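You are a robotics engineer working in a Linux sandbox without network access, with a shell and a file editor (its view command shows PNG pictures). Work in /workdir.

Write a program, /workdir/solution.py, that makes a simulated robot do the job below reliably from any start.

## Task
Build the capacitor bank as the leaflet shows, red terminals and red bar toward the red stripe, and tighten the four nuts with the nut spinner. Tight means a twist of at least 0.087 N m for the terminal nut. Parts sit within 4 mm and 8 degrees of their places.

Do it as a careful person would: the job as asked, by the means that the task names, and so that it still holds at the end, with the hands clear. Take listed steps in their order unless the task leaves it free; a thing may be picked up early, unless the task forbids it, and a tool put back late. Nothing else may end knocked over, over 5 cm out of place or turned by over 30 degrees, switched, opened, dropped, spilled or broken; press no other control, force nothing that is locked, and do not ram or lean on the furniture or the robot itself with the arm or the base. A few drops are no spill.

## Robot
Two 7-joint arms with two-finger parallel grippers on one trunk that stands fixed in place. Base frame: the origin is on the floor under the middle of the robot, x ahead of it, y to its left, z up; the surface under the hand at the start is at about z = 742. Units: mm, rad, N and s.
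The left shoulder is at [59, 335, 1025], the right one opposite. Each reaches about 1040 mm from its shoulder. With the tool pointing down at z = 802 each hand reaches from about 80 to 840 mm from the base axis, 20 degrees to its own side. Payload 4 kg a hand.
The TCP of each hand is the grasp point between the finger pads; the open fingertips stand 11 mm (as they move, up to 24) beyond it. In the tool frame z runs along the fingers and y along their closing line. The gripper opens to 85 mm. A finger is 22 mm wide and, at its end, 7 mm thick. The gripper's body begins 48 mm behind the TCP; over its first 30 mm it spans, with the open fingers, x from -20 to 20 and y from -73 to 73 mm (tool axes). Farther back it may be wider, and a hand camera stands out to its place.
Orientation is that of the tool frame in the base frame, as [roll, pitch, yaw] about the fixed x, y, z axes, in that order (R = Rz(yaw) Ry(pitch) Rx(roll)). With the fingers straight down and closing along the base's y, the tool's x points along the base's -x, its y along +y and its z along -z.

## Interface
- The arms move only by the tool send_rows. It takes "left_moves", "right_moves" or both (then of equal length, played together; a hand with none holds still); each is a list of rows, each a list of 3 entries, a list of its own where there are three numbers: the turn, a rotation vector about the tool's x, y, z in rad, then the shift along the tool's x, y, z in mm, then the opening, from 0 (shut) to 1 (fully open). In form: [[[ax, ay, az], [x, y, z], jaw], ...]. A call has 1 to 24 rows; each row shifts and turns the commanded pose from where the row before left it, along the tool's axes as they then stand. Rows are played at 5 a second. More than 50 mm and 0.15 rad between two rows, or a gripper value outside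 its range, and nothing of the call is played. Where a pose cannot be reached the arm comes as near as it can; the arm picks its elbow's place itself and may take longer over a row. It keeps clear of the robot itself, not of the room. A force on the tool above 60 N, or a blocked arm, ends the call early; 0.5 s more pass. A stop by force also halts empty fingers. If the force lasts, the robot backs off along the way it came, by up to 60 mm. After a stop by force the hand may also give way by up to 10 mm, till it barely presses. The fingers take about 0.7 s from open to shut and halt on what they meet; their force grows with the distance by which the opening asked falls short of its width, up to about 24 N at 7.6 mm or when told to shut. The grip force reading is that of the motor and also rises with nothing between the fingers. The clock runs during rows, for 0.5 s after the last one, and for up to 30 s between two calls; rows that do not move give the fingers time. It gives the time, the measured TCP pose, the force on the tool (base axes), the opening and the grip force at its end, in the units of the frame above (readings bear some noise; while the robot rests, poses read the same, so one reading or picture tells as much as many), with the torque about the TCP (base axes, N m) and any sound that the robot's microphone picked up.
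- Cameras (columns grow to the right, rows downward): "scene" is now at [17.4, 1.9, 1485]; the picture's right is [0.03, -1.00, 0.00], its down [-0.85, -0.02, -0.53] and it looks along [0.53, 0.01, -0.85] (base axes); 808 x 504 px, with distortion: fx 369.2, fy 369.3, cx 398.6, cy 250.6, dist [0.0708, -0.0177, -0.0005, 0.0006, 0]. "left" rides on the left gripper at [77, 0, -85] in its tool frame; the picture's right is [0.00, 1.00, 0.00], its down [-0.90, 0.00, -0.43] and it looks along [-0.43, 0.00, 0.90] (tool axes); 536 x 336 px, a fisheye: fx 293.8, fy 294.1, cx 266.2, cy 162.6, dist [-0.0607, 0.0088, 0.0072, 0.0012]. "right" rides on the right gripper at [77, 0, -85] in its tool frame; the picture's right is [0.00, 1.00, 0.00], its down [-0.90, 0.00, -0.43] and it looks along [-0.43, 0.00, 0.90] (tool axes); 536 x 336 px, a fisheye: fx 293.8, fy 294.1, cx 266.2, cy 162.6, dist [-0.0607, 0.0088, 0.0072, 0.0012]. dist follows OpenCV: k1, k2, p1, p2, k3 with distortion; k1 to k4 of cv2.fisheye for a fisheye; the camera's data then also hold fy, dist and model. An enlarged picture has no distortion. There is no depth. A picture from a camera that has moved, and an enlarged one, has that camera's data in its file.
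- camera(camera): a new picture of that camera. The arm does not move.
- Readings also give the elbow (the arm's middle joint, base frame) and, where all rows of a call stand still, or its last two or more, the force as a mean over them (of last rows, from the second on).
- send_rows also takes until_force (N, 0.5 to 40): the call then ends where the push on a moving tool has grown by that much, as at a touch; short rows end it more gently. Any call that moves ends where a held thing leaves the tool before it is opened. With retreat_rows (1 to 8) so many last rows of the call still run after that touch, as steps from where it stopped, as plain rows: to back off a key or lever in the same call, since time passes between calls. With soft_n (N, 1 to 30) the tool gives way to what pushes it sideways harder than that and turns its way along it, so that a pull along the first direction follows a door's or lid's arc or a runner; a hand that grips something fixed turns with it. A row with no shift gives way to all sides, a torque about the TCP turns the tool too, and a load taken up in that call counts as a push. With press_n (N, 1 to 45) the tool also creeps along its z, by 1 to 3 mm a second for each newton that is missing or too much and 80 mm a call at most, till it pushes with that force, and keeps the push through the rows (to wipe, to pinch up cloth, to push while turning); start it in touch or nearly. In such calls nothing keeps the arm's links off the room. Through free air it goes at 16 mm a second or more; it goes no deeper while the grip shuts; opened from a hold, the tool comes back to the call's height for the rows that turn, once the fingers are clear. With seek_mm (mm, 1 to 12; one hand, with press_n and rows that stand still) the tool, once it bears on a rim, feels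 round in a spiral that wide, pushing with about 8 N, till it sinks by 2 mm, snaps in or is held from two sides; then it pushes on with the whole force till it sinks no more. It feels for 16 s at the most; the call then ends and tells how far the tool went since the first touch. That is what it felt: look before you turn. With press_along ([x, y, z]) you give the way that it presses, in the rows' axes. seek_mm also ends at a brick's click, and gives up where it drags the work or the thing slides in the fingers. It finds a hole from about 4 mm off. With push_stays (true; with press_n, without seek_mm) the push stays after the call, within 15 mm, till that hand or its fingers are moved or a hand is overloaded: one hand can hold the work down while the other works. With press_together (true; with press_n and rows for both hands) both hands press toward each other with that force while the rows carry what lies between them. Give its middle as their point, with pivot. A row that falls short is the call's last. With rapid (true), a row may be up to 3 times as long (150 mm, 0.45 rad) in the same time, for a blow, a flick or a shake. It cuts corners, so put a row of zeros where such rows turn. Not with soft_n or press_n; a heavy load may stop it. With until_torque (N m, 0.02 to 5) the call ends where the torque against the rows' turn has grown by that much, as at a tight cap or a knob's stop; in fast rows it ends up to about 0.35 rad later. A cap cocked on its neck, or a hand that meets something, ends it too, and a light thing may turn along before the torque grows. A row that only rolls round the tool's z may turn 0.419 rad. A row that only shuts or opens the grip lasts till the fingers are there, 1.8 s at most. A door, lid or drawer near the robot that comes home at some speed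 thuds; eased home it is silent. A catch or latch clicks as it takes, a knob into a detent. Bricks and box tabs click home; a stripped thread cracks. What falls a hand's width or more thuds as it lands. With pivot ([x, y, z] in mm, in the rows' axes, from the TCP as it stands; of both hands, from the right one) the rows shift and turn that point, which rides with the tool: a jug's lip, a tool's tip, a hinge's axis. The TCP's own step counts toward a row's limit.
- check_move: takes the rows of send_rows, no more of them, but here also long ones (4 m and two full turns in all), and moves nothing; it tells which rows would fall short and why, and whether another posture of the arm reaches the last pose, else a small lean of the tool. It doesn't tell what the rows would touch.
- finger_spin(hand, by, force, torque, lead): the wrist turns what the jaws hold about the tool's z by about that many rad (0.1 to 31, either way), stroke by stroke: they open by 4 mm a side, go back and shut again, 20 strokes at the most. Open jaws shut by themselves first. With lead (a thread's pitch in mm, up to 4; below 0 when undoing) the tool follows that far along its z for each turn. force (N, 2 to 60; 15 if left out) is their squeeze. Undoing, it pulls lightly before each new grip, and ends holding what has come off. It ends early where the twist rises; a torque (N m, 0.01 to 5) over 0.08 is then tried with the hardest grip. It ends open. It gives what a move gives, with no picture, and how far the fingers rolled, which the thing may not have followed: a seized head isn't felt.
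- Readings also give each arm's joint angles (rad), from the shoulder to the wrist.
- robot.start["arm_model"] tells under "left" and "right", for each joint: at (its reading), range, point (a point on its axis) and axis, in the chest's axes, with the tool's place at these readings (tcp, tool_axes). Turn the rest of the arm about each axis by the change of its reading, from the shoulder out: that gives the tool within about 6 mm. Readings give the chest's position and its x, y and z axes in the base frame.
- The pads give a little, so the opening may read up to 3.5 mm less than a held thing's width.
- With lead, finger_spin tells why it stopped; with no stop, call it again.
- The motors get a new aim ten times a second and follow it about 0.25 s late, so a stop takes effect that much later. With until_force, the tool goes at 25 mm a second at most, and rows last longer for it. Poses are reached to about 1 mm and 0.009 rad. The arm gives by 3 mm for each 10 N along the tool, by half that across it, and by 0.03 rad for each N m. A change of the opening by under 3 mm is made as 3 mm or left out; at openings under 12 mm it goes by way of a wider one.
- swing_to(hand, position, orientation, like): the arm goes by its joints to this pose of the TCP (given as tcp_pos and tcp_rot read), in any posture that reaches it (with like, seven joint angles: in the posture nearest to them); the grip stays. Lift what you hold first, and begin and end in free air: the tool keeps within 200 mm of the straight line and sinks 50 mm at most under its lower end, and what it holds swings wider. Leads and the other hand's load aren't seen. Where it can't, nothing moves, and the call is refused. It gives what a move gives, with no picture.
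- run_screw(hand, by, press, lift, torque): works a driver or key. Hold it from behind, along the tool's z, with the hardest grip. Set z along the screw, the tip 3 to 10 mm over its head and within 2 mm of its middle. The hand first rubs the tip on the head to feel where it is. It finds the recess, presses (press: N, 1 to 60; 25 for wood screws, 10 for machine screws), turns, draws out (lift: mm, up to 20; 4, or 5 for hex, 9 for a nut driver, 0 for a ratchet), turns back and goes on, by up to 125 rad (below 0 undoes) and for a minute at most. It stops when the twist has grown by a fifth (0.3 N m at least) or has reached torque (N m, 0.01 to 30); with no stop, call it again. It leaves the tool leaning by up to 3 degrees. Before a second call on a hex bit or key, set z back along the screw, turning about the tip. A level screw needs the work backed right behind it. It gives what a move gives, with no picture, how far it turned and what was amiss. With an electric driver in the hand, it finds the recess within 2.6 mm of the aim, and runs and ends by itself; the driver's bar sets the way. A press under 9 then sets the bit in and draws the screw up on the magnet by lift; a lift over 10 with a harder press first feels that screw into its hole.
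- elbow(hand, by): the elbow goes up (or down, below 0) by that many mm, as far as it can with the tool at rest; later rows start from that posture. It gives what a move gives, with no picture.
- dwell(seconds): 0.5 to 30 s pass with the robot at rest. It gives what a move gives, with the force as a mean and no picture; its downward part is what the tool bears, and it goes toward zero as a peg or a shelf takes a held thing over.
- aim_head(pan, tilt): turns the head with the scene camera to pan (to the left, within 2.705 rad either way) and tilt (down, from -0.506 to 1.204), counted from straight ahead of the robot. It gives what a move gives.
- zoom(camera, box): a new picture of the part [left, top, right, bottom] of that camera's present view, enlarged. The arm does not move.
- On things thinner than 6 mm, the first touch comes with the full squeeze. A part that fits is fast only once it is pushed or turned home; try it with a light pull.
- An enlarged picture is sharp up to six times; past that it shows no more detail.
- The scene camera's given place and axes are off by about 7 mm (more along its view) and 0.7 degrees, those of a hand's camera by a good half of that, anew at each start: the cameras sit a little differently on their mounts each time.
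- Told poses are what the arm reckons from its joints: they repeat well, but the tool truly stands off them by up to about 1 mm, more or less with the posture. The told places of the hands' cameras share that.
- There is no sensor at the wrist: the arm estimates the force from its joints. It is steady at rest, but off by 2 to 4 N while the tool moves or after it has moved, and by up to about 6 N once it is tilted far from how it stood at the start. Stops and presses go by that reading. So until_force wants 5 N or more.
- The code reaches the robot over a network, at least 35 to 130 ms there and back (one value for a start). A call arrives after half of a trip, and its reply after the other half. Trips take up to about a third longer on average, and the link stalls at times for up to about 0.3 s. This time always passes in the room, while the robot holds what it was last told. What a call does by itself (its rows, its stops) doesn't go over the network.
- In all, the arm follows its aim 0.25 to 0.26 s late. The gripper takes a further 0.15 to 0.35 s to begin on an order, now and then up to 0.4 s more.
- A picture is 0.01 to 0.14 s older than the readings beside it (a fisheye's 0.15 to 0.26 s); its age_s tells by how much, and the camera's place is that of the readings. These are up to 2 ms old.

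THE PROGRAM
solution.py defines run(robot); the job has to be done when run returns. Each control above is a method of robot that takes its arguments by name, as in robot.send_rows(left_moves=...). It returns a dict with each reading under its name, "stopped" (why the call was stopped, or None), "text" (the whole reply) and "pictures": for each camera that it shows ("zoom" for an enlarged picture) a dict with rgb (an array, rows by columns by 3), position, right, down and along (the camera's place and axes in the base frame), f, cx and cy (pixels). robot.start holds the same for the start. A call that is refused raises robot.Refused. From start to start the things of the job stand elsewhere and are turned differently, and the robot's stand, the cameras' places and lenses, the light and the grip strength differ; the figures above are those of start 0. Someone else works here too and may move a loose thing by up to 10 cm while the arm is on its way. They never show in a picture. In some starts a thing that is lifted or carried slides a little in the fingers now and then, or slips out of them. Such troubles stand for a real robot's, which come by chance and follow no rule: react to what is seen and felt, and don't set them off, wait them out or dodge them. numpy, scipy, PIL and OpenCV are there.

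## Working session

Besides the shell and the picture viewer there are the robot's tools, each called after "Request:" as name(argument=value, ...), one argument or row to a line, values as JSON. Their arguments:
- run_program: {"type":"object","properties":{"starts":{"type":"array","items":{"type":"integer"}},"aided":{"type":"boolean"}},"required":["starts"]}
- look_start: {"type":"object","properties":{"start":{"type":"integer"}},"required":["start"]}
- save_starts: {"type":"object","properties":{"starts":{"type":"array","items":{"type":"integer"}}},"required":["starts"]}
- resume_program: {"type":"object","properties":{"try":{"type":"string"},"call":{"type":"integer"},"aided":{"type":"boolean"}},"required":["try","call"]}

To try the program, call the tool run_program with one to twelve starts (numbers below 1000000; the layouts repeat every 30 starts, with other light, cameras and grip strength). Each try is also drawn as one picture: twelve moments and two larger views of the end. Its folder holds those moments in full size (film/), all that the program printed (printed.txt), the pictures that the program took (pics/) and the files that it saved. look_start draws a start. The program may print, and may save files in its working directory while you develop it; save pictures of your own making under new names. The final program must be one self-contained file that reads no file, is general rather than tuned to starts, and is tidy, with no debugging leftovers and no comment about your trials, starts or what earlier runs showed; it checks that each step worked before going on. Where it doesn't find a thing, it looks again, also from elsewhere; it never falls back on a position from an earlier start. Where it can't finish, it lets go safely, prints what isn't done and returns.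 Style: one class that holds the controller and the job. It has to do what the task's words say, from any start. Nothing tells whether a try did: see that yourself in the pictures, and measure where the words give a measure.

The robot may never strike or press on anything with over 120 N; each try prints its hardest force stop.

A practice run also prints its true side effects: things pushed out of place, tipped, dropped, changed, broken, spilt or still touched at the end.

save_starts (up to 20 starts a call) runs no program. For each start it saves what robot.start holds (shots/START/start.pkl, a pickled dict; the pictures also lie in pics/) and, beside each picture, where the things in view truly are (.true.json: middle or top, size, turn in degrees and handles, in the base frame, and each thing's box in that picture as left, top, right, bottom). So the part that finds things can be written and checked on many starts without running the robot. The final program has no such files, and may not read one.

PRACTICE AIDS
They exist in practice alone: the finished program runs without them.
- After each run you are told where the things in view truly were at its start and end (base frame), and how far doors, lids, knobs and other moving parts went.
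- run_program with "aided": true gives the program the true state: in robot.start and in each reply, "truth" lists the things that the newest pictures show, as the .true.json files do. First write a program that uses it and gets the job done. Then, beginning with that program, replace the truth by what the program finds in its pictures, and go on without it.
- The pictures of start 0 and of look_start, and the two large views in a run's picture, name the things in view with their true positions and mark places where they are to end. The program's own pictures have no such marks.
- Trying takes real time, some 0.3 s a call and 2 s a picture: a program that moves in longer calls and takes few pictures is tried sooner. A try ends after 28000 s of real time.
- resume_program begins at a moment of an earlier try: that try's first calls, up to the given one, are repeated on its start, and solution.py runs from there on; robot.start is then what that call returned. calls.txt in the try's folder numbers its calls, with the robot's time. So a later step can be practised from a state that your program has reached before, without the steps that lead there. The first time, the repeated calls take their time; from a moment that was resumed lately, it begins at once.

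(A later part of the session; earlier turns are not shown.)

```bash
cd /workdir; ls; ls dev; wc -l src/main.py dev/head_new.py; cat dev/head_new.py
```

```text
__pycache__
dev
mk.sh
mont.py
pics
pr.sh
runs
shots
solution.py
src
start0
ba.py
base.py
col.py
d2.py
d3.py
d4.py
d5.py
d6.py
d7.py
d8.py
d9.py
dims.py
e1.py
e2.py
e3.py
h1.py
head_new.py
hook.py
ik.py
lay.py
m1.py
m2.py
m3.py
m4.py
main_v1.py
main_v2.py
main_v3.py
mock.py
s1.py
s2.py
s3.py
t.py
tickets
v1.py
vis.py
x1.py
x2.py
x3.py
x4.py
x5.py
x6.py
x7.py
x8.py
x9.py
 1288 src/main.py
  647 dev/head_new.py
 1935 total
"""Builds the capacitor bank from its leaflet and tightens the four nuts with the nut spinner."""
from collections import Counter, namedtuple

import cv2
import numpy as np
from numpy.linalg import inv, norm
from scipy.spatial.transform import Rotation

# The robot and the table, in mm. ACROSS is how far a hand may go to the other side while the other arm is parked.
HANDS = ("left", "right")
SIDE = {"left": 1, "right": -1}
SHOULDER = {"left": np.array([59.0, 335.0, 1025.0]), "right": np.array([59.0, -335.0, 1025.0])}
ACROSS = {"left": 240.0, "right": 170.0}
UPPER_ARM, FOREARM, WRIST_TO_TCP = 420.8, 314.4, 309.0
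LEAST_SPAN, MOST_SPAN, MOST_ROLL = 246.0, 725.0, 2.95
FULL_OPENING = 85.0
TABLE = 742.0
CRUISE = TABLE + 210
MAT = np.array([0.52, 1.0, 1.06], np.float32)

# The parts, in mm. A part's frame lies in the middle of its underside; the plate's stripe is toward its -y.
# The spinner's frame lies on its axis in the yellow collar, with x toward the socket.
RINGS = (-31.0, 31.0)
ROWS = (-11.0, 11.0)
PEGS = (-63.0, -21.0, 21.0, 63.0)
PLATE_TOP, CAN_TOP, COLLAR_TOP, STUD_TOP = 5.0, 80.0, 85.3, 96.0
HOLDER_TOP, PEG_TOP, NUT_HEIGHT, BAR_THICKNESS = 8.0, 16.0, 4.8, 2.7
SPINNER_TIP = (134.3, 0.0, 0.0)
LEAFLET_LEAN = 0.472
BARS = ("red bar", "blue bar")
CAPACITORS = ("capacitor 1", "capacitor 2")
STUDS = {"1": (RINGS[0], ROWS[0]), "2": (RINGS[1], ROWS[1]), "3": (RINGS[1], ROWS[0]), "4": (RINGS[0], ROWS[1])}
LOOSE = ("leaflet", "plate", "holder", "spinner", "barrier") + BARS + CAPACITORS

# For each kind of part: how high over its seat it first meets the bank, and how much wider the fingers open to leave it.
SEATING = {"capacitor": (25, 12), "barrier": (16, 7), "red bar": (10.7, 7), "blue bar": (10.7, 7)}

# A stroke's turn, the wrist's roll at its start, and the twist to tighten to (about twice the 0.087 N m asked).
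STROKE, WOUND_ROLL = np.radians(310), 2.7
TIGHT = 0.17

# A grasp: the tool's frame in the thing's frame, the thing's width there, the opening to come with, and how much
# worse it is than the best grasp. A hold: what a hand has, its frame in the tool's frame, and its width.
# A way: the hand and grasp to take a thing with, and the tool's pose at the place where it is to go.
Grasp = namedtuple("Grasp", "frame width opening drawback")
Hold = namedtuple("Hold", "name frame width")
Way = namedtuple("Way", "hand grasp goal")


# Geometry

def frame(position=(0, 0, 0), turn=(0, 0, 0)):
    """The 4 x 4 frame with that origin and rotation vector, or a stack of them."""
    result = np.zeros(np.shape(position)[:-1] + (4, 4))
    result[..., :3, :3] = Rotation.from_rotvec(turn).as_matrix()
    result[..., :3, 3] = position
    result[..., 3, 3] = 1
    return result


def flat(x, y, z, yaw=0.0):
    return frame((x, y, z), (0, 0, yaw))


def downward(x, y, z, yaw):
    """A tool frame with the fingers straight down and its x axis toward yaw."""
    return flat(x, y, z, yaw) @ frame(turn=(np.pi, 0, 0))


def lifted(pose, by):
    return frame((0, 0, by)) @ pose


def backed(tool, by):
    return tool @ frame((0, 0, -by))


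def turn_of(pose):
    return Rotation.from_matrix(pose[:3, :3]).as_rotvec()


def yaw_of(pose):
    return np.arctan2(pose[1, 0], pose[0, 0])


def apart(first, second):
    """The distance between two frames, seen from above."""
    return norm((first - second)[:2, 3])


def between(start, goal, step, turn):
    """Poses along the straight way from start to goal, at most step mm and turn rad from each other."""
    shift, spin = goal[:3, 3] - start[:3, 3], turn_of(inv(start) @ goal)
    count = int(max(1, np.ceil(norm(shift) / step), np.ceil(norm(spin) / turn)))
    return [frame(shift * part) @ start @ frame(turn=spin * part) for part in np.arange(1, count + 1) / count]


def wrap(angle):
    return (angle + np.pi) % (2 * np.pi) - np.pi


def place(pose, points):
    return np.asarray(points, float) @ pose[:3, :3].T + pose[:3, 3]


def grid(xs, ys, zs):
    return np.array([(x, y, z) for x in xs for y in ys for z in zs], float)


def shares(count):
    """The middles of about count equal shares of the span from 0 to 1."""
    return (np.arange(round(count)) + 0.5) / max(1, round(count))


def contour(x, y, half_x, half_y, corner, z, spacing=2.0):
    """Points round a level rectangle with rounded corners (or a circle), and their outward normals."""
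    points, normals = [], []
    for quarter in range(4):
        axes = flat(0, 0, 0, quarter * np.pi / 2)[:3, :3]
        out, across = (half_x, half_y) if quarter % 2 == 0 else (half_y, half_x)
        for part in shares(2 * (across - corner) / spacing):
            points.append(axes @ (out, (2 * part - 1) * (across - corner), 0))
            normals.append(axes[:, 0])
        for angle in shares(corner * np.pi / 2 / spacing) * np.pi / 2:
            normals.append(axes @ (np.cos(angle), np.sin(angle), 0))
            points.append(axes @ (out - corner, across - corner, 0) + corner * normals[-1])
    return np.array(points) + (x, y, z), np.array(normals)


def circle(x, y, radius, z, spacing=2.0):
    return contour(x, y, radius, radius, radius, z, spacing)


def solid_points(solids):
    """Points spread through solids, each given as (x, y, half length, half width, bottom, top, corner radius)."""
    points = []
    for x, y, half_x, half_y, bottom, top, corner in solids:
        box = grid(np.linspace(-half_x, half_x, 5), np.linspace(-half_y, half_y, 2 + int(half_y / 6)), np.linspace(bottom, top, 4))
        core = np.clip(box, (corner - half_x, corner - half_y, bottom), (half_x - corner, half_y - corner, top))
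        rim = (box - core) * corner / np.maximum(norm(box - core, axis=1, keepdims=True), corner + 1e-9)
        points.append(core + rim + (x, y, 0))
    return np.vstack(points)


def clearance(points, pose, solids):
    """How far each point is from the solids of a thing in that pose; below zero inside them."""
    local = place(inv(pose), points)
    nearest = np.full(local.shape[:-1], np.inf)
    for x, y, half_x, half_y, bottom, top, corner in solids:
        beyond = abs(local[..., :2] - (x, y)) - (half_x - corner, half_y - corner)
        aside = norm(np.maximum(beyond, 0), axis=-1) + np.minimum(beyond.max(axis=-1), 0) - corner
        over = np.maximum(bottom - local[..., 2], local[..., 2] - top)
        distance = np.hypot(np.maximum(aside, 0), np.maximum(over, 0)) + np.minimum(np.maximum(aside, over), 0)
        nearest = np.minimum(nearest, distance)
    return nearest


# The robot's shape

MOUNT = frame((77, 0, -85), (0, -0.4447, 0)) @ flat(0, 0, 0, np.pi / 2)


def other_hand(hand):
    return HANDS[hand == "left"]


def bearing(hand, position):
    """Distance and direction of a position from the hand's shoulder, seen from above."""
    x, y = position[:2] - SHOULDER[hand][:2]
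    return np.hypot(x, y), np.arctan2(y, x)


def reach(height):
    """How far from its shoulder a downward hand gets at that height."""
    return np.sqrt(MOST_SPAN ** 2 - (height + WRIST_TO_TCP - SHOULDER["left"][2]) ** 2)


def roll_of(hand, tool):
    """The wrist's roll in that downward pose; at zero the camera is on the far side."""
    return wrap(yaw_of(tool) - bearing(hand, tool[:3, 3])[1])


def above(hand, position, height, roll):
    """The reachable downward pose at that height that is nearest to position."""
    own_side = np.array([position[0], SIDE[hand] * max(SIDE[hand] * position[1], -ACROSS[hand])])
    distance, direction = bearing(hand, own_side)
    x, y = SHOULDER[hand][:2] + np.clip(distance, 250, reach(height)) * np.array([np.cos(direction), np.sin(direction)])
    return downward(x, y, height, direction + roll)


def posture(hand, tool):
    """With the elbow straight up: the span from shoulder to wrist, and the arm's direction, lean and bend."""
    wrist = place(tool, (0, 0, -WRIST_TO_TCP))
    distance, direction = bearing(hand, wrist)
    span = norm(wrist - SHOULDER[hand])
    bend = np.arccos(np.clip((span ** 2 - UPPER_ARM ** 2 - FOREARM ** 2) / (2 * UPPER_ARM * FOREARM), -1, 1))
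    lean = np.arctan2(distance, wrist[2] - SHOULDER[hand][2]) - np.arctan2(FOREARM * np.sin(bend), UPPER_ARM + FOREARM * np.cos(bend))
    return span, direction, lean, bend


def ease_of(hand, tool):
    """How well the arm gets to that pose and back from it: below zero it does not, and one is as good as it gets."""
    span, direction, lean, bend = posture(hand, tool)
    forearm = (flat(0, 0, 0, direction) @ frame(turn=(0, lean + bend, 0)))[:3, 2]
    tilt = np.arccos(np.clip(-tool[2, 2], -1, 1))
    return min(1, (MOST_SPAN - posture(hand, backed(tool, 30))[0]) / 40, (span - LEAST_SPAN) / 20,
               (2.0 - np.arccos(np.clip(forearm @ tool[:3, 2], -1, 1))) / 0.15,
               (MOST_ROLL - 0.5 * tilt - abs(roll_of(hand, tool))) / 0.4, (ACROSS[hand] + SIDE[hand] * tool[1, 3]) / 25)


def fingertip(opening):
    """How far the fingertips stand beyond the TCP."""
    return np.sqrt(57 ** 2 - (opening / 2 - 6.3) ** 2) - 33


def gripper_solids(opening):
    """The gripper in its tool frame: body, wrist, camera and, from the fifth on, the fingers."""
    inner, tip = opening / 2, fingertip(opening)
    solids = [(0, 0, 20, min(73, 63 + inner / 3), -78, -48, 0), (0, 0, 45, 45, -200, -78, 45), (55, 0, 15, 45, -150, -120, 0),
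              (84, 0, 18, 22, -120, -78, 0), (0, 0, 20, min(73, inner + 50), -50, tip - 52, 0)]
    for side in (-1, 1):
        solids += [(0, side * (inner + 3.5), 11, 3.5, tip - 37.5, tip, 0),
                   (0, side * (inner + 9.5), 8, 3, tip - 37.5, tip - 6, 0),
                   (0, side * (inner + 15), 14, 15, tip - 52, tip - 37.5, 0)]
    return solids


# The things: their shapes, and how they are taken. A fallen part has a level frame on the table under it.

BAR_SOLIDS = [(0, 0, 41, 7, 0, BAR_THICKNESS, 2), (0, -5.2, 8.5, 1.2, 0, 26.5, 0)]
FALLEN_BAR_SOLIDS = [(1, 0, 4, 41, 0, 14, 0), (14, 0, 12.5, 8.5, 0, 10, 0)]

SOLIDS = {
    "plate": [(0, 0, 75, 42, 0, PLATE_TOP, 0)] + [(x, 0, 29.5, 29.5, 0, 27, 29.5) for x in RINGS],
    "capacitor": [(0, 0, 24.5, 24.5, 0, CAN_TOP, 24.5)] + [(0, y, 5.9, 5.9, CAN_TOP, COLLAR_TOP, 5.9) for y in ROWS]
                 + [(0, y, 3, 3, COLLAR_TOP, STUD_TOP, 3) for y in ROWS],
    "barrier": [(0, 0, 46, 23, 0, 2.5, 3), (0, 0, 45, 1.25, 0, 10, 0), (0, 0, 15, 1.25, 0, 22, 0)],
    "red bar": BAR_SOLIDS,
    "blue bar": BAR_SOLIDS,
    "holder": [(0, 0, 80, 18, 0, HOLDER_TOP, 0)] + [(x, 0, 4, 4, HOLDER_TOP, PEG_TOP, 4) for x in PEGS],
    "nut": [(0, 0, 5.4, 5.4, 0, NUT_HEIGHT, 5.4)],
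    "stud": [(0, 0, 3, 3, -10, 0, 3)],
    "spinner": [(-42.5, 0, 52.5, 15, -15, 15, 10), (125, 0, 8, 4, -4, 4, 0), (60, 0, 50, 1.3, -1.3, 1.3, 0)],
    "leaflet": [(0, 50, 210, 50, 0, 297, 0)],
    "fallen capacitor": [(0, 0, 40, 25, 0, 50, 0), (48, 0, 8, 14, 11, 39, 0)],
    "fallen barrier": [(0, 0, 46, 18, 0, 32, 0)],
    "fallen red bar": FALLEN_BAR_SOLIDS,
    "fallen blue bar": FALLEN_BAR_SOLIDS,
    "fallen nut": [(0, 0, 2.4, 5.8, 0, 10, 0)],
}


def grasp_at(tips, yaw, width, opening, drawback=0.0, tilt=(0, 0), aside=0.0):
    """The grasp with that point between the fingertips, aside from their middle; yaw and tilt are in degrees."""
    tool = downward(*tips, np.radians(yaw)) @ frame(turn=np.radians([*tilt, 0])) @ frame((-aside, 0, -fingertip(width)))
    return Grasp(tool, width, opening, drawback)


def grasps_at(tips, yaws, width, opening, drawback=0.0):
    """Grasps from straight above and, for places at the ends of the reach, with a small lean."""
    return [grasp_at(tips, yaw, width, opening, drawback + abs(lean) / 35, (0, lean)) for lean in (0, 10, -10) for yaw in yaws]


BAR_GRASPS = grasps_at((0, -5.2, 13), (0, 180), 2.5, 16) + grasps_at((0, -5.2, 14), (90, -90), 17, 30, 0.35)
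FALLEN_BAR_GRASPS = [grasp_at((17, 0, 2.6), 0, 17, 32, tilt=(0, -10))]

# A nut is held a little aside, so that on one side the fingers' corners clear the nut next to it.
GRASPS = {
    "capacitor": grasps_at((0, 0, 54), (0, 180), 50, 70) + grasps_at((0, 0, 54), (25, -25, 155, -155), 50, 70, 0.1)
                 + grasps_at((0, 0, 54), (55, -55, 90, -90, 125, -125), 50, 70, 0.3),
    "barrier": grasps_at((0, 0, 5.5), (0, 180), 2.5, 20) + grasps_at((0, 0, 12.5), (90, -90), 30, 44, 0.35),
    "red bar": BAR_GRASPS,
    "blue bar": BAR_GRASPS,
    "nut": [grasp_at((0, 0, 1.1), yaw, 10, 18, aside=aside) for aside in (-1.7, 1.7) for yaw in range(30, 360, 60)],
    "spinner": [grasp_at((0, 0, -10), 0, 27, 50)],
    "fallen capacitor": [grasp_at((-2.7, 0, 16.2), 0, 50, 68, tilt=(0, -28))],
    "fallen barrier": [grasp_at((0, 10.5, 24), yaw, 2.5, 18, tilt=(tilt, 0)) for yaw, tilt in ((0, -50), (180, 50))],
    "fallen red bar": FALLEN_BAR_GRASPS,
    "fallen blue bar": FALLEN_BAR_GRASPS,
    "fallen nut": [grasp_at((0, 0, 1.5), yaw, 11.3, 20) for yaw in (0, 180)],
}
DRIVING_GRASPS = [Grasp(frame((-60, 0, 0), (0, np.pi / 2, 0)) @ flat(0, 0, 0, turn), 29.5, 56, 0) for turn in (np.pi / 2, -np.pi / 2)]

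# How things lie on the table, if not level, and how a fallen part is turned and held to leave it standing.
LYING = {"spinner": frame((0, 0, 13.3), (0, 0.038, 0)), "leaflet": frame(turn=(-LEAFLET_LEAN, 0, 0))}
RIGHTED = {
    "fallen capacitor": frame((0, 0, 40), np.radians([0, -90, 0])) @ frame((0, 0, -25)),
    "fallen barrier": frame((0, 0, 27), np.radians([100, 0, 0])) @ frame((0, -10.5, -24)),
    "fallen red bar": frame((0, 0, 22), np.radians([0, -72, 0])) @ frame((-17, 0, -2.6)),
    "fallen blue bar": frame((0, 0, 22), np.radians([0, -72, 0])) @ frame((-17, 0, -2.6)),
    "fallen nut": frame((0, 0, 16), np.radians([0, -60, 0])) @ frame((0, 0, -1.5)),
}


def kind_of(name):
    return name.rstrip(" 1234")


def lying(kind):
    return LYING.get(kind, np.eye(4))


def radius_of(kind):
    return norm(solid_points(SOLIDS[kind])[:, :2], axis=1).max()


def middle_of(kind, pose):
    """The point to look at when a thing is measured."""
    return place(pose, {"capacitor": (0, 0, CAN_TOP), "spinner": (20, 0, 0)}.get(kind, (0, 0, 0)))


# The things' colours, by which they are found

def ramp(value, low, high):
    return np.clip((value - low) / (high - low), 0, 1)


def colour_maps(rgb):
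    """How well each pixel fits each colour; rgb is scaled so that the mat reads as MAT."""
    red, green, blue = cv2.split(cv2.GaussianBlur(rgb, (0, 0), 0.9))
    total = red + green + blue + 0.25
    warm, yellow, light = (red - (green + blue) / 2) / total, (green - blue) / total, total / 2.83
    neutral = ramp(abs(warm - 0.02), 0.13, 0.08) * ramp(abs(yellow - 0.02), 0.10, 0.06)
< truncated lines 383-450 >
...-8, -4, 0, 4, 8, 12], [25]), 0.4),
                         ("mat", grid([-47], [-12, 0, 12], [25]), 0.7),
                         ("mat", np.vstack([grid([-30, 0, 30], [-29, 29], [25]), grid([47], [-21, 21], [25])]), 1)],
    "fallen barrier": [("light", on_fallen_barrier([-43, -20, 0, 20, 43], [-20, 0, 20]), 2),
                       ("not light", on_fallen_barrier([-34, -28, 28, 34], [-11, 11]), 1),
                       ("not light", np.vstack([on_fallen_barrier([-49, 49], [-20, 0, 20]), on_fallen_barrier([-35, 0, 35], [-27, 27])]), 2)],
    "fallen red bar": fallen_bar_patches("red"),
    "fallen blue bar": fallen_bar_patches("blue"),
    "fallen nut": [("grey", np.vstack([grid([-1, 1], [-2, 0, 2], [10]), grid([-1, 1], [-4.5, 4.5], [6])]), 2),
                   ("not grey", grid([-5, 5], [-4, 0, 4], [5]), 2), ("not grey", grid([0], [-8.5, 8.5], [5]), 1)],
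}


def project(view, points):
    seen = place(inv(view["camera"]), points)
    return seen[..., :2] / np.maximum(seen[..., 2:], 1.0) * view["f"] + view["centre"]


def sample(image, pixels, border=cv2.BORDER_REPLICATE):
    return cv2.remap(image, pixels.astype(np.float32), None, cv2.INTER_LINEAR, borderMode=border, borderValue=0.2)


def search(view, kind, low, high, height, count=1, cell=2.0):
    """The places between the corners low and high where a thing of that kind, lying at that height, fits the picture best.

    Returns pairs of a score from 0 to 1 and a frame, the best first.
    """
    patches = PATCHES[kind]
    pad = int(max(norm(points[:, :2], axis=1).max() for _, points, _ in patches) / cell) + 2
    xs, ys = (start + cell * np.arange(-pad, (end - start) // cell + pad) for start, end in zip(low, high))
    rows, columns = len(xs) - 2 * pad, len(ys) - 2 * pad
    plane = np.stack(np.meshgrid(xs, ys, [height], indexing="ij"), axis=-1)[:, :, 0]
    layers = {(colour, z): sample(view["maps"][colour], project(view, plane + (0, 0, z)), cv2.BORDER_CONSTANT)
              for colour, points, _ in patches for z in set(points[:, 2])}
    yaws = np.arange(-120, -59, 2) if kind == "leaflet" else [0] if kind == "nut" else np.arange(-180, 180, 4)
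    best, best_yaw = np.zeros((rows, columns)), np.zeros((rows, columns))
    for yaw in np.radians(yaws):
        total = 0
        for colour, points, weight in patches:
            cells = np.rint(place(flat(0, 0, 0, yaw), points)[:, :2] / cell).astype(int) + pad
            found = sum(layers[colour, z][i:i + rows, j:j + columns] for (i, j), z in zip(cells, points[:, 2]))
            total = total + weight * np.log(0.02 + found / len(points))
        score = np.exp(total / sum(weight for _, _, weight in patches))
        best_yaw[score > best] = yaw
        best = np.maximum(best, score)
    places = []
    for _ in range(count):
        i, j = np.unravel_index(best.argmax(), best.shape)
        places.append((best[i, j], flat(xs[i + pad], ys[j + pad], height, best_yaw[i, j]) @ lying(kind)))
        best[np.hypot(*np.ogrid[-i:rows - i, -j:columns - j]) * cell < min(35, 1.3 * radius_of(kind))] = 0
    return places


# The things' edges, by which they are measured

def level_edge(outline, inside, outside="any", keep=slice(None)):
    """An edge to look for: its points, their tangents and outward normals, and the colours on its two sides."""
    points, normals = outline[0][keep], outline[1][keep]
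    return points, np.cross((0, 0, 1), normals), normals, inside, outside


def facing(outline, eye):
    return np.sum((eye - outline[0]) * outline[1], axis=1) > 0


def far_edge(outline, eye, inside, outside="any"):
    return level_edge(outline, inside, outside, ~facing(outline, eye))


def slab_edge(outline, thickness, eye, inside, keep=slice(None)):
    """The border of a flat piece: the foot of the sides that face the eye, and the top of the others."""
    points = outline[0] + np.outer(~facing(outline, eye), (0, 0, thickness))
    return level_edge((points, outline[1]), inside, keep=keep)


def hole(outline):
    return outline[0], -outline[1]


def flanks(centres, axis, radius, eye, inside, outside="any"):
    """The two side lines of a round rod as the eye sees them."""
    toward = np.cross(axis, np.cross(eye - centres, axis))
    distance = norm(toward, axis=1, keepdims=True)
    toward, cosine = toward / distance, np.minimum(np.reshape(radius, (-1, 1)) / distance, 1)
    normals = [cosine * toward + side * np.sqrt(1 - cosine ** 2) * np.cross(axis, toward) for side in (-1, 1)]
    points = np.vstack([centres + np.reshape(radius, (-1, 1)) * normal for normal in normals])
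    return points, np.tile(axis, (len(points), 1)).astype(float), np.vstack(normals), inside, outside


def hexagon(z):
    turns = [flat(0, 0, z, side * np.pi / 3) for side in range(6)]
    points = np.vstack([place(turn, grid([5], np.linspace(-2, 2, 5), [0])) for turn in turns])
    return points, np.repeat([turn[:3, 0] for turn in turns], 5, axis=0)


def spinner_edges(eye):
    found = [flanks(grid(stations, [0], [0]), (1, 0, 0), radius, eye, colour) for stations, radius, colour in (
        (np.arange(-9, 4, 2.0), np.linspace(12.3, 13.5, 7), "yellow"), (np.arange(16, 105, 4.0), 3.3, "any"),
        (np.arange(114, 134, 1.5), 7.25, "any"))]
    bands = [(-79, 15.3, 1, 0.8, "yellow", "dark"), (-14.5, 12, -1, 0.7, "yellow", "dark"),
             (105.7, 3.3, 1, 0.3, "any", "any"), (112.3, 7.25, 1, -0.8 if eye[0] < -100 else 0.3, "any", "any"),
             (SPINNER_TIP[0] - 0.3, 7.1, 1, 0.2, "any", "any")]
    for x, radius, way, least_facing, inside, outside in bands:
        points, normals = (place(frame(turn=(0, np.pi / 2, 0)), part) for part in circle(0, 0, radius, 0, radius / 8))
        keep = normals[:, 1:] @ eye[1:] / norm(eye[1:]) > least_facing
        outward = np.tile((way, 0.0, 0.0), (keep.sum(), 1))
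        found.append((points[keep] + (x, 0, 0), np.cross((1, 0, 0), normals[keep]), outward, inside, outside))
    return found


def edges(kind, eye):
    """The edges by which a thing is measured, as seen from eye; all in the thing's own frame."""
    if kind == "plate":
        found = [far_edge(contour(0, 0, 74.3, 41.3, 1, 4.9, 4), eye, "not mat", "mat"),
                 level_edge(contour(0, -36.5, 50, 3.4, 0, PLATE_TOP, 4), "reddish", "grey")]
        for x in RINGS:
            found += [far_edge(circle(x, 0, 30, 28.2, 4), eye, "dark"), far_edge(hole(circle(x, 0, 25.6, 27.3, 4)), eye, "dark")]
        return found
    if kind == "capacitor":
        found = [far_edge(circle(0, 0, 24.8, 78, 3), eye, "reddish"),
                 level_edge(hole(circle(0, 0, 19.6, 79.8, 3)), "reddish", "dark"),
                 level_edge(circle(0, ROWS[0], 9.1, 80.3, 1.5), "red")]
        return found + [far_edge(circle(0, y, 5.9, COLLAR_TOP - 0.5, 1.5), eye, "grey") for y in ROWS]
    if kind == "barrier":
        return [slab_edge(contour(0, 0, 46, 23, 3, 0, 3), 2.5, eye, "light")] + [
            slab_edge(hole(contour(x, y, 7.5, 6.3, 6.3, 0)), 2.5, eye, "light") for x in RINGS for y in ROWS]
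    if kind in BARS:
        outline = contour(0, 0, 41, 7, 2, 0, 1.5)
        return [slab_edge(outline, BAR_THICKNESS, eye, "tan", abs(outline[0][:, 0]) > 22),
                level_edge(contour(0, -5.2, 8.5, 1.25, 0, 26.6, 1.2), "tan")] + [
            slab_edge(hole(contour(x, 0, 4.5, 3.5, 3.5, 0, 1.5)), BAR_THICKNESS, eye, "tan") for x in RINGS]
    if kind == "holder":
        return [slab_edge(contour(0, 0, 80, 18, 1, 0, 4), 7.5, eye, "tan")]
    if kind == "nut":
        return [level_edge(hexagon(NUT_HEIGHT), "grey")]
    if kind == "stud":
        return [level_edge(circle(0, 0, 2.2, 0, 0.6), "any"), far_edge(circle(0, 0, 2.9, -0.8, 0.6), eye, "grey"),
                flanks(grid([0], [0], np.arange(-4.5, -1, 0.6)), (0, 0, 1), 2.9, eye, "grey")]
    return spinner_edges(eye)


def edges_in_view(view, kind, pose, blockers):
    """Yields those points of each edge that nothing hides, with what it takes to probe across them.

    That is: the points, the step across the edge that moves them by one pixel, their pixels, the edge's normals
    in the picture, the mm per pixel, and the colours inside and outside.
    """
    eye = view["camera"][:3, 3]
    steps = np.r_[1.5:30:1.5, 30:220:3]
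    for points, tangents, normals, inside, outside in edges(kind, place(inv(pose), eye)):
        spots = place(pose, points)
        distance = norm(eye - spots, axis=1, keepdims=True)
        rays = spots[:, None] + steps[:, None] * ((eye - spots) / distance)[:, None]
        pixels = project(view, spots)
        clear = ((pixels > 4) & (pixels < np.array(view["rgb"].shape[1::-1]) - 5)).all(axis=1)
        for other, solids in [(pose, SOLIDS[kind][1:])] + list(blockers) + view["gripper"]:
            clear &= (clearance(rays, other, solids) > np.minimum(0.12 * steps - 0.3, 1.2)).all(axis=1)
        if clear.any():
            along, out = (20 * (project(view, place(pose, points + 0.05 * way)) - pixels) for way in (tangents, normals))
            across = along[:, ::-1] * (1, -1) / norm(along, axis=1, keepdims=True)
            gain = np.sum(across * out, axis=1, keepdims=True)
            columns = points, normals / np.maximum(abs(gain), 0.2), pixels, across * np.sign(gain), distance / view["f"]
            yield *(column[clear] for column in columns), inside, outside


def edge_merit(view, near, far, inside, outside):
    """The colour's step between two sets of pixels, and how well those between two others fit an edge's colours."""
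    step = sample(view["smooth"], near[1]) - sample(view["smooth"], near[0])
    strength = norm(step - 0.5 * step.mean(axis=2, keepdims=True), axis=2)
    within, beyond, other = (sample(view["maps"][colour], pixels) for colour, pixels in zip((inside, inside, outside), (*far, far[1])))
    return strength, np.minimum(strength / 0.15, 1 + 0.3 * strength) * (0.15 + within) * (1.15 - beyond) * (0.5 + other)


def find_edges(view, kind, pose, span, blockers):
    """Looks up to span mm to both sides of the thing's edges.

    Returns, for each edge point in plain view: the point, the pixel where the edge was found,
    the edge's normal in mm per pixel, and how clear the edge was (0 to 1).
    """
    results = [(np.zeros((0, 3)), np.zeros((0, 2)), np.zeros((0, 2)), np.zeros(0))]
    for points, _, pixels, across, scale, inside, outside in edges_in_view(view, kind, pose, blockers):
        limit = int(np.ceil(2 * max(span / scale.mean(), 2)))
        offsets = np.arange(-limit, limit + 1) / 2
        probes = [pixels[:, None] + (offsets + shift)[:, None] * across[:, None] for shift in (-1, 1, -3, 3)]
        strength, merit = edge_merit(view, probes[:2], probes[2:], inside, outside)
        merit *= (strength >= np.roll(strength, 1, axis=1)) & (strength >= np.roll(strength, -1, axis=1))
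        best = (merit * np.exp(-0.7 * (2 * offsets / limit) ** 2))[:, 1:-1].argmax(axis=1) + 1
        each = np.arange(len(best))
        before, at, after = (strength[each, best + shift] for shift in (-1, 0, 1))
        offset = offsets[best] + 0.25 * np.clip((before - after) / np.minimum(before - 2 * at + after, -1e-6), -2, 2)
        results.append((points, pixels + offset[:, None] * across, across * scale, ramp(merit[each, best], 0.04, 0.3)))
    return tuple(np.concatenate(column) for column in zip(*results))


def scan(views, kind, guess, spread, axes, blockers):
    """Tries many poses within twice spread of guess; returns, in units of spread, the one that lies best on the edges."""
    seen = [(view, edge) for view in views for edge in edges_in_view(view, kind, guess, blockers)]
    random = np.random.default_rng(0)
    trials = random.uniform(-2, 2, (3000, 6)) * (spread > 0)
    for scatter in (0.25, 0.1, 0.04):
        poses = axes @ frame(*np.hsplit(trials * spread, 2)) @ inv(axes) @ guess
        total = np.zeros(len(trials))
        for view, (points, pixel_step, _, _, scale, inside, outside) in seen:
            probes = [project(view, (points + way * pixel_step) @ poses[:, :3, :3].transpose(0, 2, 1) + poses[:, None, :3, 3])
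                      for way in np.array([-1, 1]) * max(1.5, (0.3 + 1.5 * scatter) / scale.mean())]
            total += edge_merit(view, probes, probes, inside, outside)[1].sum(axis=1)
        best = trials[np.argsort(-total * (1 - 0.01 * np.sum(trials ** 2, axis=1)))[:25]]
        trials = np.repeat(best, 40, axis=0) + scatter * random.normal(size=(1000, 6)) * (spread > 0)
    return best[0]


def fit(views, kind, guess, spread, axes, blockers=(), start=(0,) * 6, spans=(2.5, 1.5, 1, 0.7), camera_spread=(0,) * 6):
    """Fits a thing's edges to the pictures, beginning at start (in units of spread).

    spread tells how far off guess may be, along and about axes, and camera_spread the same for the camera's mount.
    Returns the pose, the share of its edges that agree, and the mount's change.
    """
    spread = np.r_[spread, camera_spread]
    free = np.flatnonzero(spread)

    def moved(values):
        change = np.zeros(12)
        change[free] = values * spread[free]
        mount = frame(change[6:9], change[9:])
        pose = axes @ frame(change[:3], change[3:6]) @ inv(axes) @ guess
        return pose, [dict(view, camera=view["camera"] @ mount) for view in views], mount

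    def misses(values):
        pose, shifted, _ = moved(values)
        return np.concatenate([np.sum((project(view, place(pose, points)) - pixels) * normals, axis=1)
                               for view, (points, pixels, normals, _) in zip(shifted, found)])

    values = np.r_[start, np.zeros(6)][free]
    for span in spans:
        pose, shifted, _ = moved(values)
        found = [find_edges(view, kind, pose, span, blockers) for view in shifted]
        clarity = np.concatenate([columns[3] for columns in found])
        if len(clarity) < 12:
            return guess, 0.0, np.eye(4)
        for tolerance in np.array([0.6, 0.4, 0.25, 0.25]) * span:
            miss = misses(values)
            slopes = np.column_stack([(misses(values + 1e-4 * unit) - miss) / 1e-4 for unit in np.eye(len(free))])
            weights = clarity / (1 + (miss / tolerance) ** 2) ** 2 * 2000 * len(views) / len(miss)
            values -= np.linalg.solve(slopes.T * weights @ slopes + np.eye(len(free)), slopes.T * weights @ miss + values)
    pose, _, mount = moved(values)
    return pose, np.mean((clarity > 0.3) & (abs(misses(values)) < 0.45)), mount


def locate(views, kind, guess, spread, wide_spread, axes, blockers=()):
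    """A thing's pose and the share of its edges that agree: within spread of guess or, if that fits poorly, wide_spread."""
    pose, agreement, _ = fit(views, kind, guess, spread, axes, blockers)
    if agreement < 0.85:
        start = scan(views, kind, guess, np.array(wide_spread), axes, blockers)
        other, other_agreement, _ = fit(views, kind, guess, wide_spread, axes, blockers, start, (1.5, 1, 0.7))
        if other_agreement > agreement + 0.04:
            return other, other_agreement
    return pose, agreement
```

```bash
cd /workdir; sed -n 270,375p dev/head_new.py
```

```text
                 + grasps_at((0, 0, 54), (55, -55, 90, -90, 125, -125), 50, 70, 0.3),
    "barrier": grasps_at((0, 0, 5.5), (0, 180), 2.5, 20) + grasps_at((0, 0, 12.5), (90, -90), 30, 44, 0.35),
    "red bar": BAR_GRASPS,
    "blue bar": BAR_GRASPS,
    "nut": [grasp_at((0, 0, 1.1), yaw, 10, 18, aside=aside) for aside in (-1.7, 1.7) for yaw in range(30, 360, 60)],
    "spinner": [grasp_at((0, 0, -10), 0, 27, 50)],
    "fallen capacitor": [grasp_at((-2.7, 0, 16.2), 0, 50, 68, tilt=(0, -28))],
    "fallen barrier": [grasp_at((0, 10.5, 24), yaw, 2.5, 18, tilt=(tilt, 0)) for yaw, tilt in ((0, -50), (180, 50))],
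    "fallen red bar": FALLEN_BAR_GRASPS,
    "fallen blue bar": FALLEN_BAR_GRASPS,
    "fallen nut": [grasp_at((0, 0, 1.5), yaw, 11.3, 20) for yaw in (0, 180)],
}
DRIVING_GRASPS = [Grasp(frame((-60, 0, 0), (0, np.pi / 2, 0)) @ flat(0, 0, 0, turn), 29.5, 56, 0) for turn in (np.pi / 2, -np.pi / 2)]

# How things lie on the table, if not level, and how a fallen part is turned and held to leave it standing.
LYING = {"spinner": frame((0, 0, 13.3), (0, 0.038, 0)), "leaflet": frame(turn=(-LEAFLET_LEAN, 0, 0))}
RIGHTED = {
    "fallen capacitor": frame((0, 0, 40), np.radians([0, -90, 0])) @ frame((0, 0, -25)),
    "fallen barrier": frame((0, 0, 27), np.radians([100, 0, 0])) @ frame((0, -10.5, -24)),
    "fallen red bar": frame((0, 0, 22), np.radians([0, -72, 0])) @ frame((-17, 0, -2.6)),
    "fallen blue bar": frame((0, 0, 22), np.radians([0, -72, 0])) @ frame((-17, 0, -2.6)),
    "fallen nut": frame((0, 0, 16), np.radians([0, -60, 0])) @ frame((0, 0, -1.5)),
}


def kind_of(name):
    return name.rstrip(" 1234")


def lying(kind):
    return LYING.get(kind, np.eye(4))


def radius_of(kind):
    return norm(solid_points(SOLIDS[kind])[:, :2], axis=1).max()


def middle_of(kind, pose):
    """The point to look at when a thing is measured."""
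    return place(pose, {"capacitor": (0, 0, CAN_TOP), "spinner": (20, 0, 0)}.get(kind, (0, 0, 0)))


# The things' colours, by which they are found

def ramp(value, low, high):
    return np.clip((value - low) / (high - low), 0, 1)


def colour_maps(rgb):
    """How well each pixel fits each colour; rgb is scaled so that the mat reads as MAT."""
    red, green, blue = cv2.split(cv2.GaussianBlur(rgb, (0, 0), 0.9))
    total = red + green + blue + 0.25
    warm, yellow, light = (red - (green + blue) / 2) / total, (green - blue) / total, total / 2.83
    neutral = ramp(abs(warm - 0.02), 0.13, 0.08) * ramp(abs(yellow - 0.02), 0.10, 0.06)
    maps = {
        "blue": ramp(yellow, -0.07, -0.13),
        "red": ramp(warm - 1.5 * yellow, 0.15, 0.28),
        "reddish": ramp(warm - 1.5 * yellow, 0.02, 0.08) * ramp(warm, 0.03, 0.09),
        "tan": ramp(warm, 0.05, 0.11) * ramp(yellow, 0.03, 0.07) * ramp(yellow, 0.27, 0.21),
        "yellow": ramp(yellow, 0.14, 0.20),
        "grey": neutral * ramp(yellow, 0.06, 0.03),
        "light": neutral * ramp(light, 0.9, 1.25),
        "dark": neutral * ramp(light, 1.15, 0.85),
    }
    maps["mat"] = ramp(warm, -0.06, -0.12) * (1 - maps["blue"])
    maps.update({"not " + colour: 1 - maps[colour] for colour in ("mat", "light", "grey")})
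    maps["any"] = np.full_like(light, 0.5)
    return maps


def on_leaflet(xs, heights):
    return grid(xs, [0], heights) @ np.array([[1, 0, 0], [0, 0, 0], [0, np.tan(LEAFLET_LEAN), 1]])


def on_fallen_barrier(xs, ys):
    return place(frame((0, 0, 16.7), (np.radians(40), 0, 0)), grid(xs, ys, [0]))


def bar_patches(colour):
    return [(colour, grid([-17, -12, -6, 0, 6, 12, 17], [-2, 3], [3]), 1.5),
            ("tan", grid([-38, -24, 24, 38], [-3, 3], [3]), 1),
            ("not mat", grid([-6, 0, 6], [-5.2], [15, 24]), 0.7),
            ("mat", contour(0, 0, 45, 11, 2, 1, 9)[0], 0.7)]


def fallen_bar_patches(colour):
    return [(colour, grid([7, 10, 13], [-6, 0, 6], [5]), 1.5),
            ("tan", grid([18, 21, 24], [-6, 6], [2]), 1.5),
            ("not mat", grid([1.3], [-39, -30, -20, 20, 30, 39], [12]), 1.5),
            ("mat", np.vstack([grid([16, 23], [-11.5, 11.5], [1]), grid([29.5], [-5, 5], [1])]), 1),
            ("mat", np.vstack([grid([-7, 10], [-35, -20, 20, 35], [7]), grid([1.3], [-45, 45], [7])]), 1)]


# What each kind of thing looks like: (colour, points in the level frame under it, weight).
PATCHES = {
    "plate": [("grey", np.vstack([grid([-69, 69], [-25, -8, 8, 25], [5]), grid([-55, -25, 0, 25, 55], [36], [5])]), 1),
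              ("reddish", grid(np.arange(-45, 46, 10), [-36.5], [5]), 1),
              ("mat", contour(0, 0, 80, 47, 2, 2, 18)[0], 1)],
    "capacitor": [("reddish", circle(0, 0, 22.3, 80, 9)[0], 1),
                  ("dark", np.vstack([grid([-14, 14], [-3, 3, 9], [80]), grid([-9, 9], [2], [80])]), 1),
                  ("red", circle(0, -11, 7.8, 80, 4)[0], 0.7),
                  ("not mat", grid([0], [0], [35, 45, 55]), 0.5),
                  ("mat", circle(0, 0, 33, 45, 12)[0], 0.7)],
    "barrier": [("light", np.vstack([grid([-42, -19, 0, 19, 42], [-19, -9, 9, 19], [3]), grid([-31, 31], [-20, 20], [3])]), 1.5),
                ("not light", grid([-33, -29, 29, 33], [-11, 11], [2]), 1),
                ("mat", contour(0, 0, 50, 27, 2, 1, 12)[0], 1)],
```

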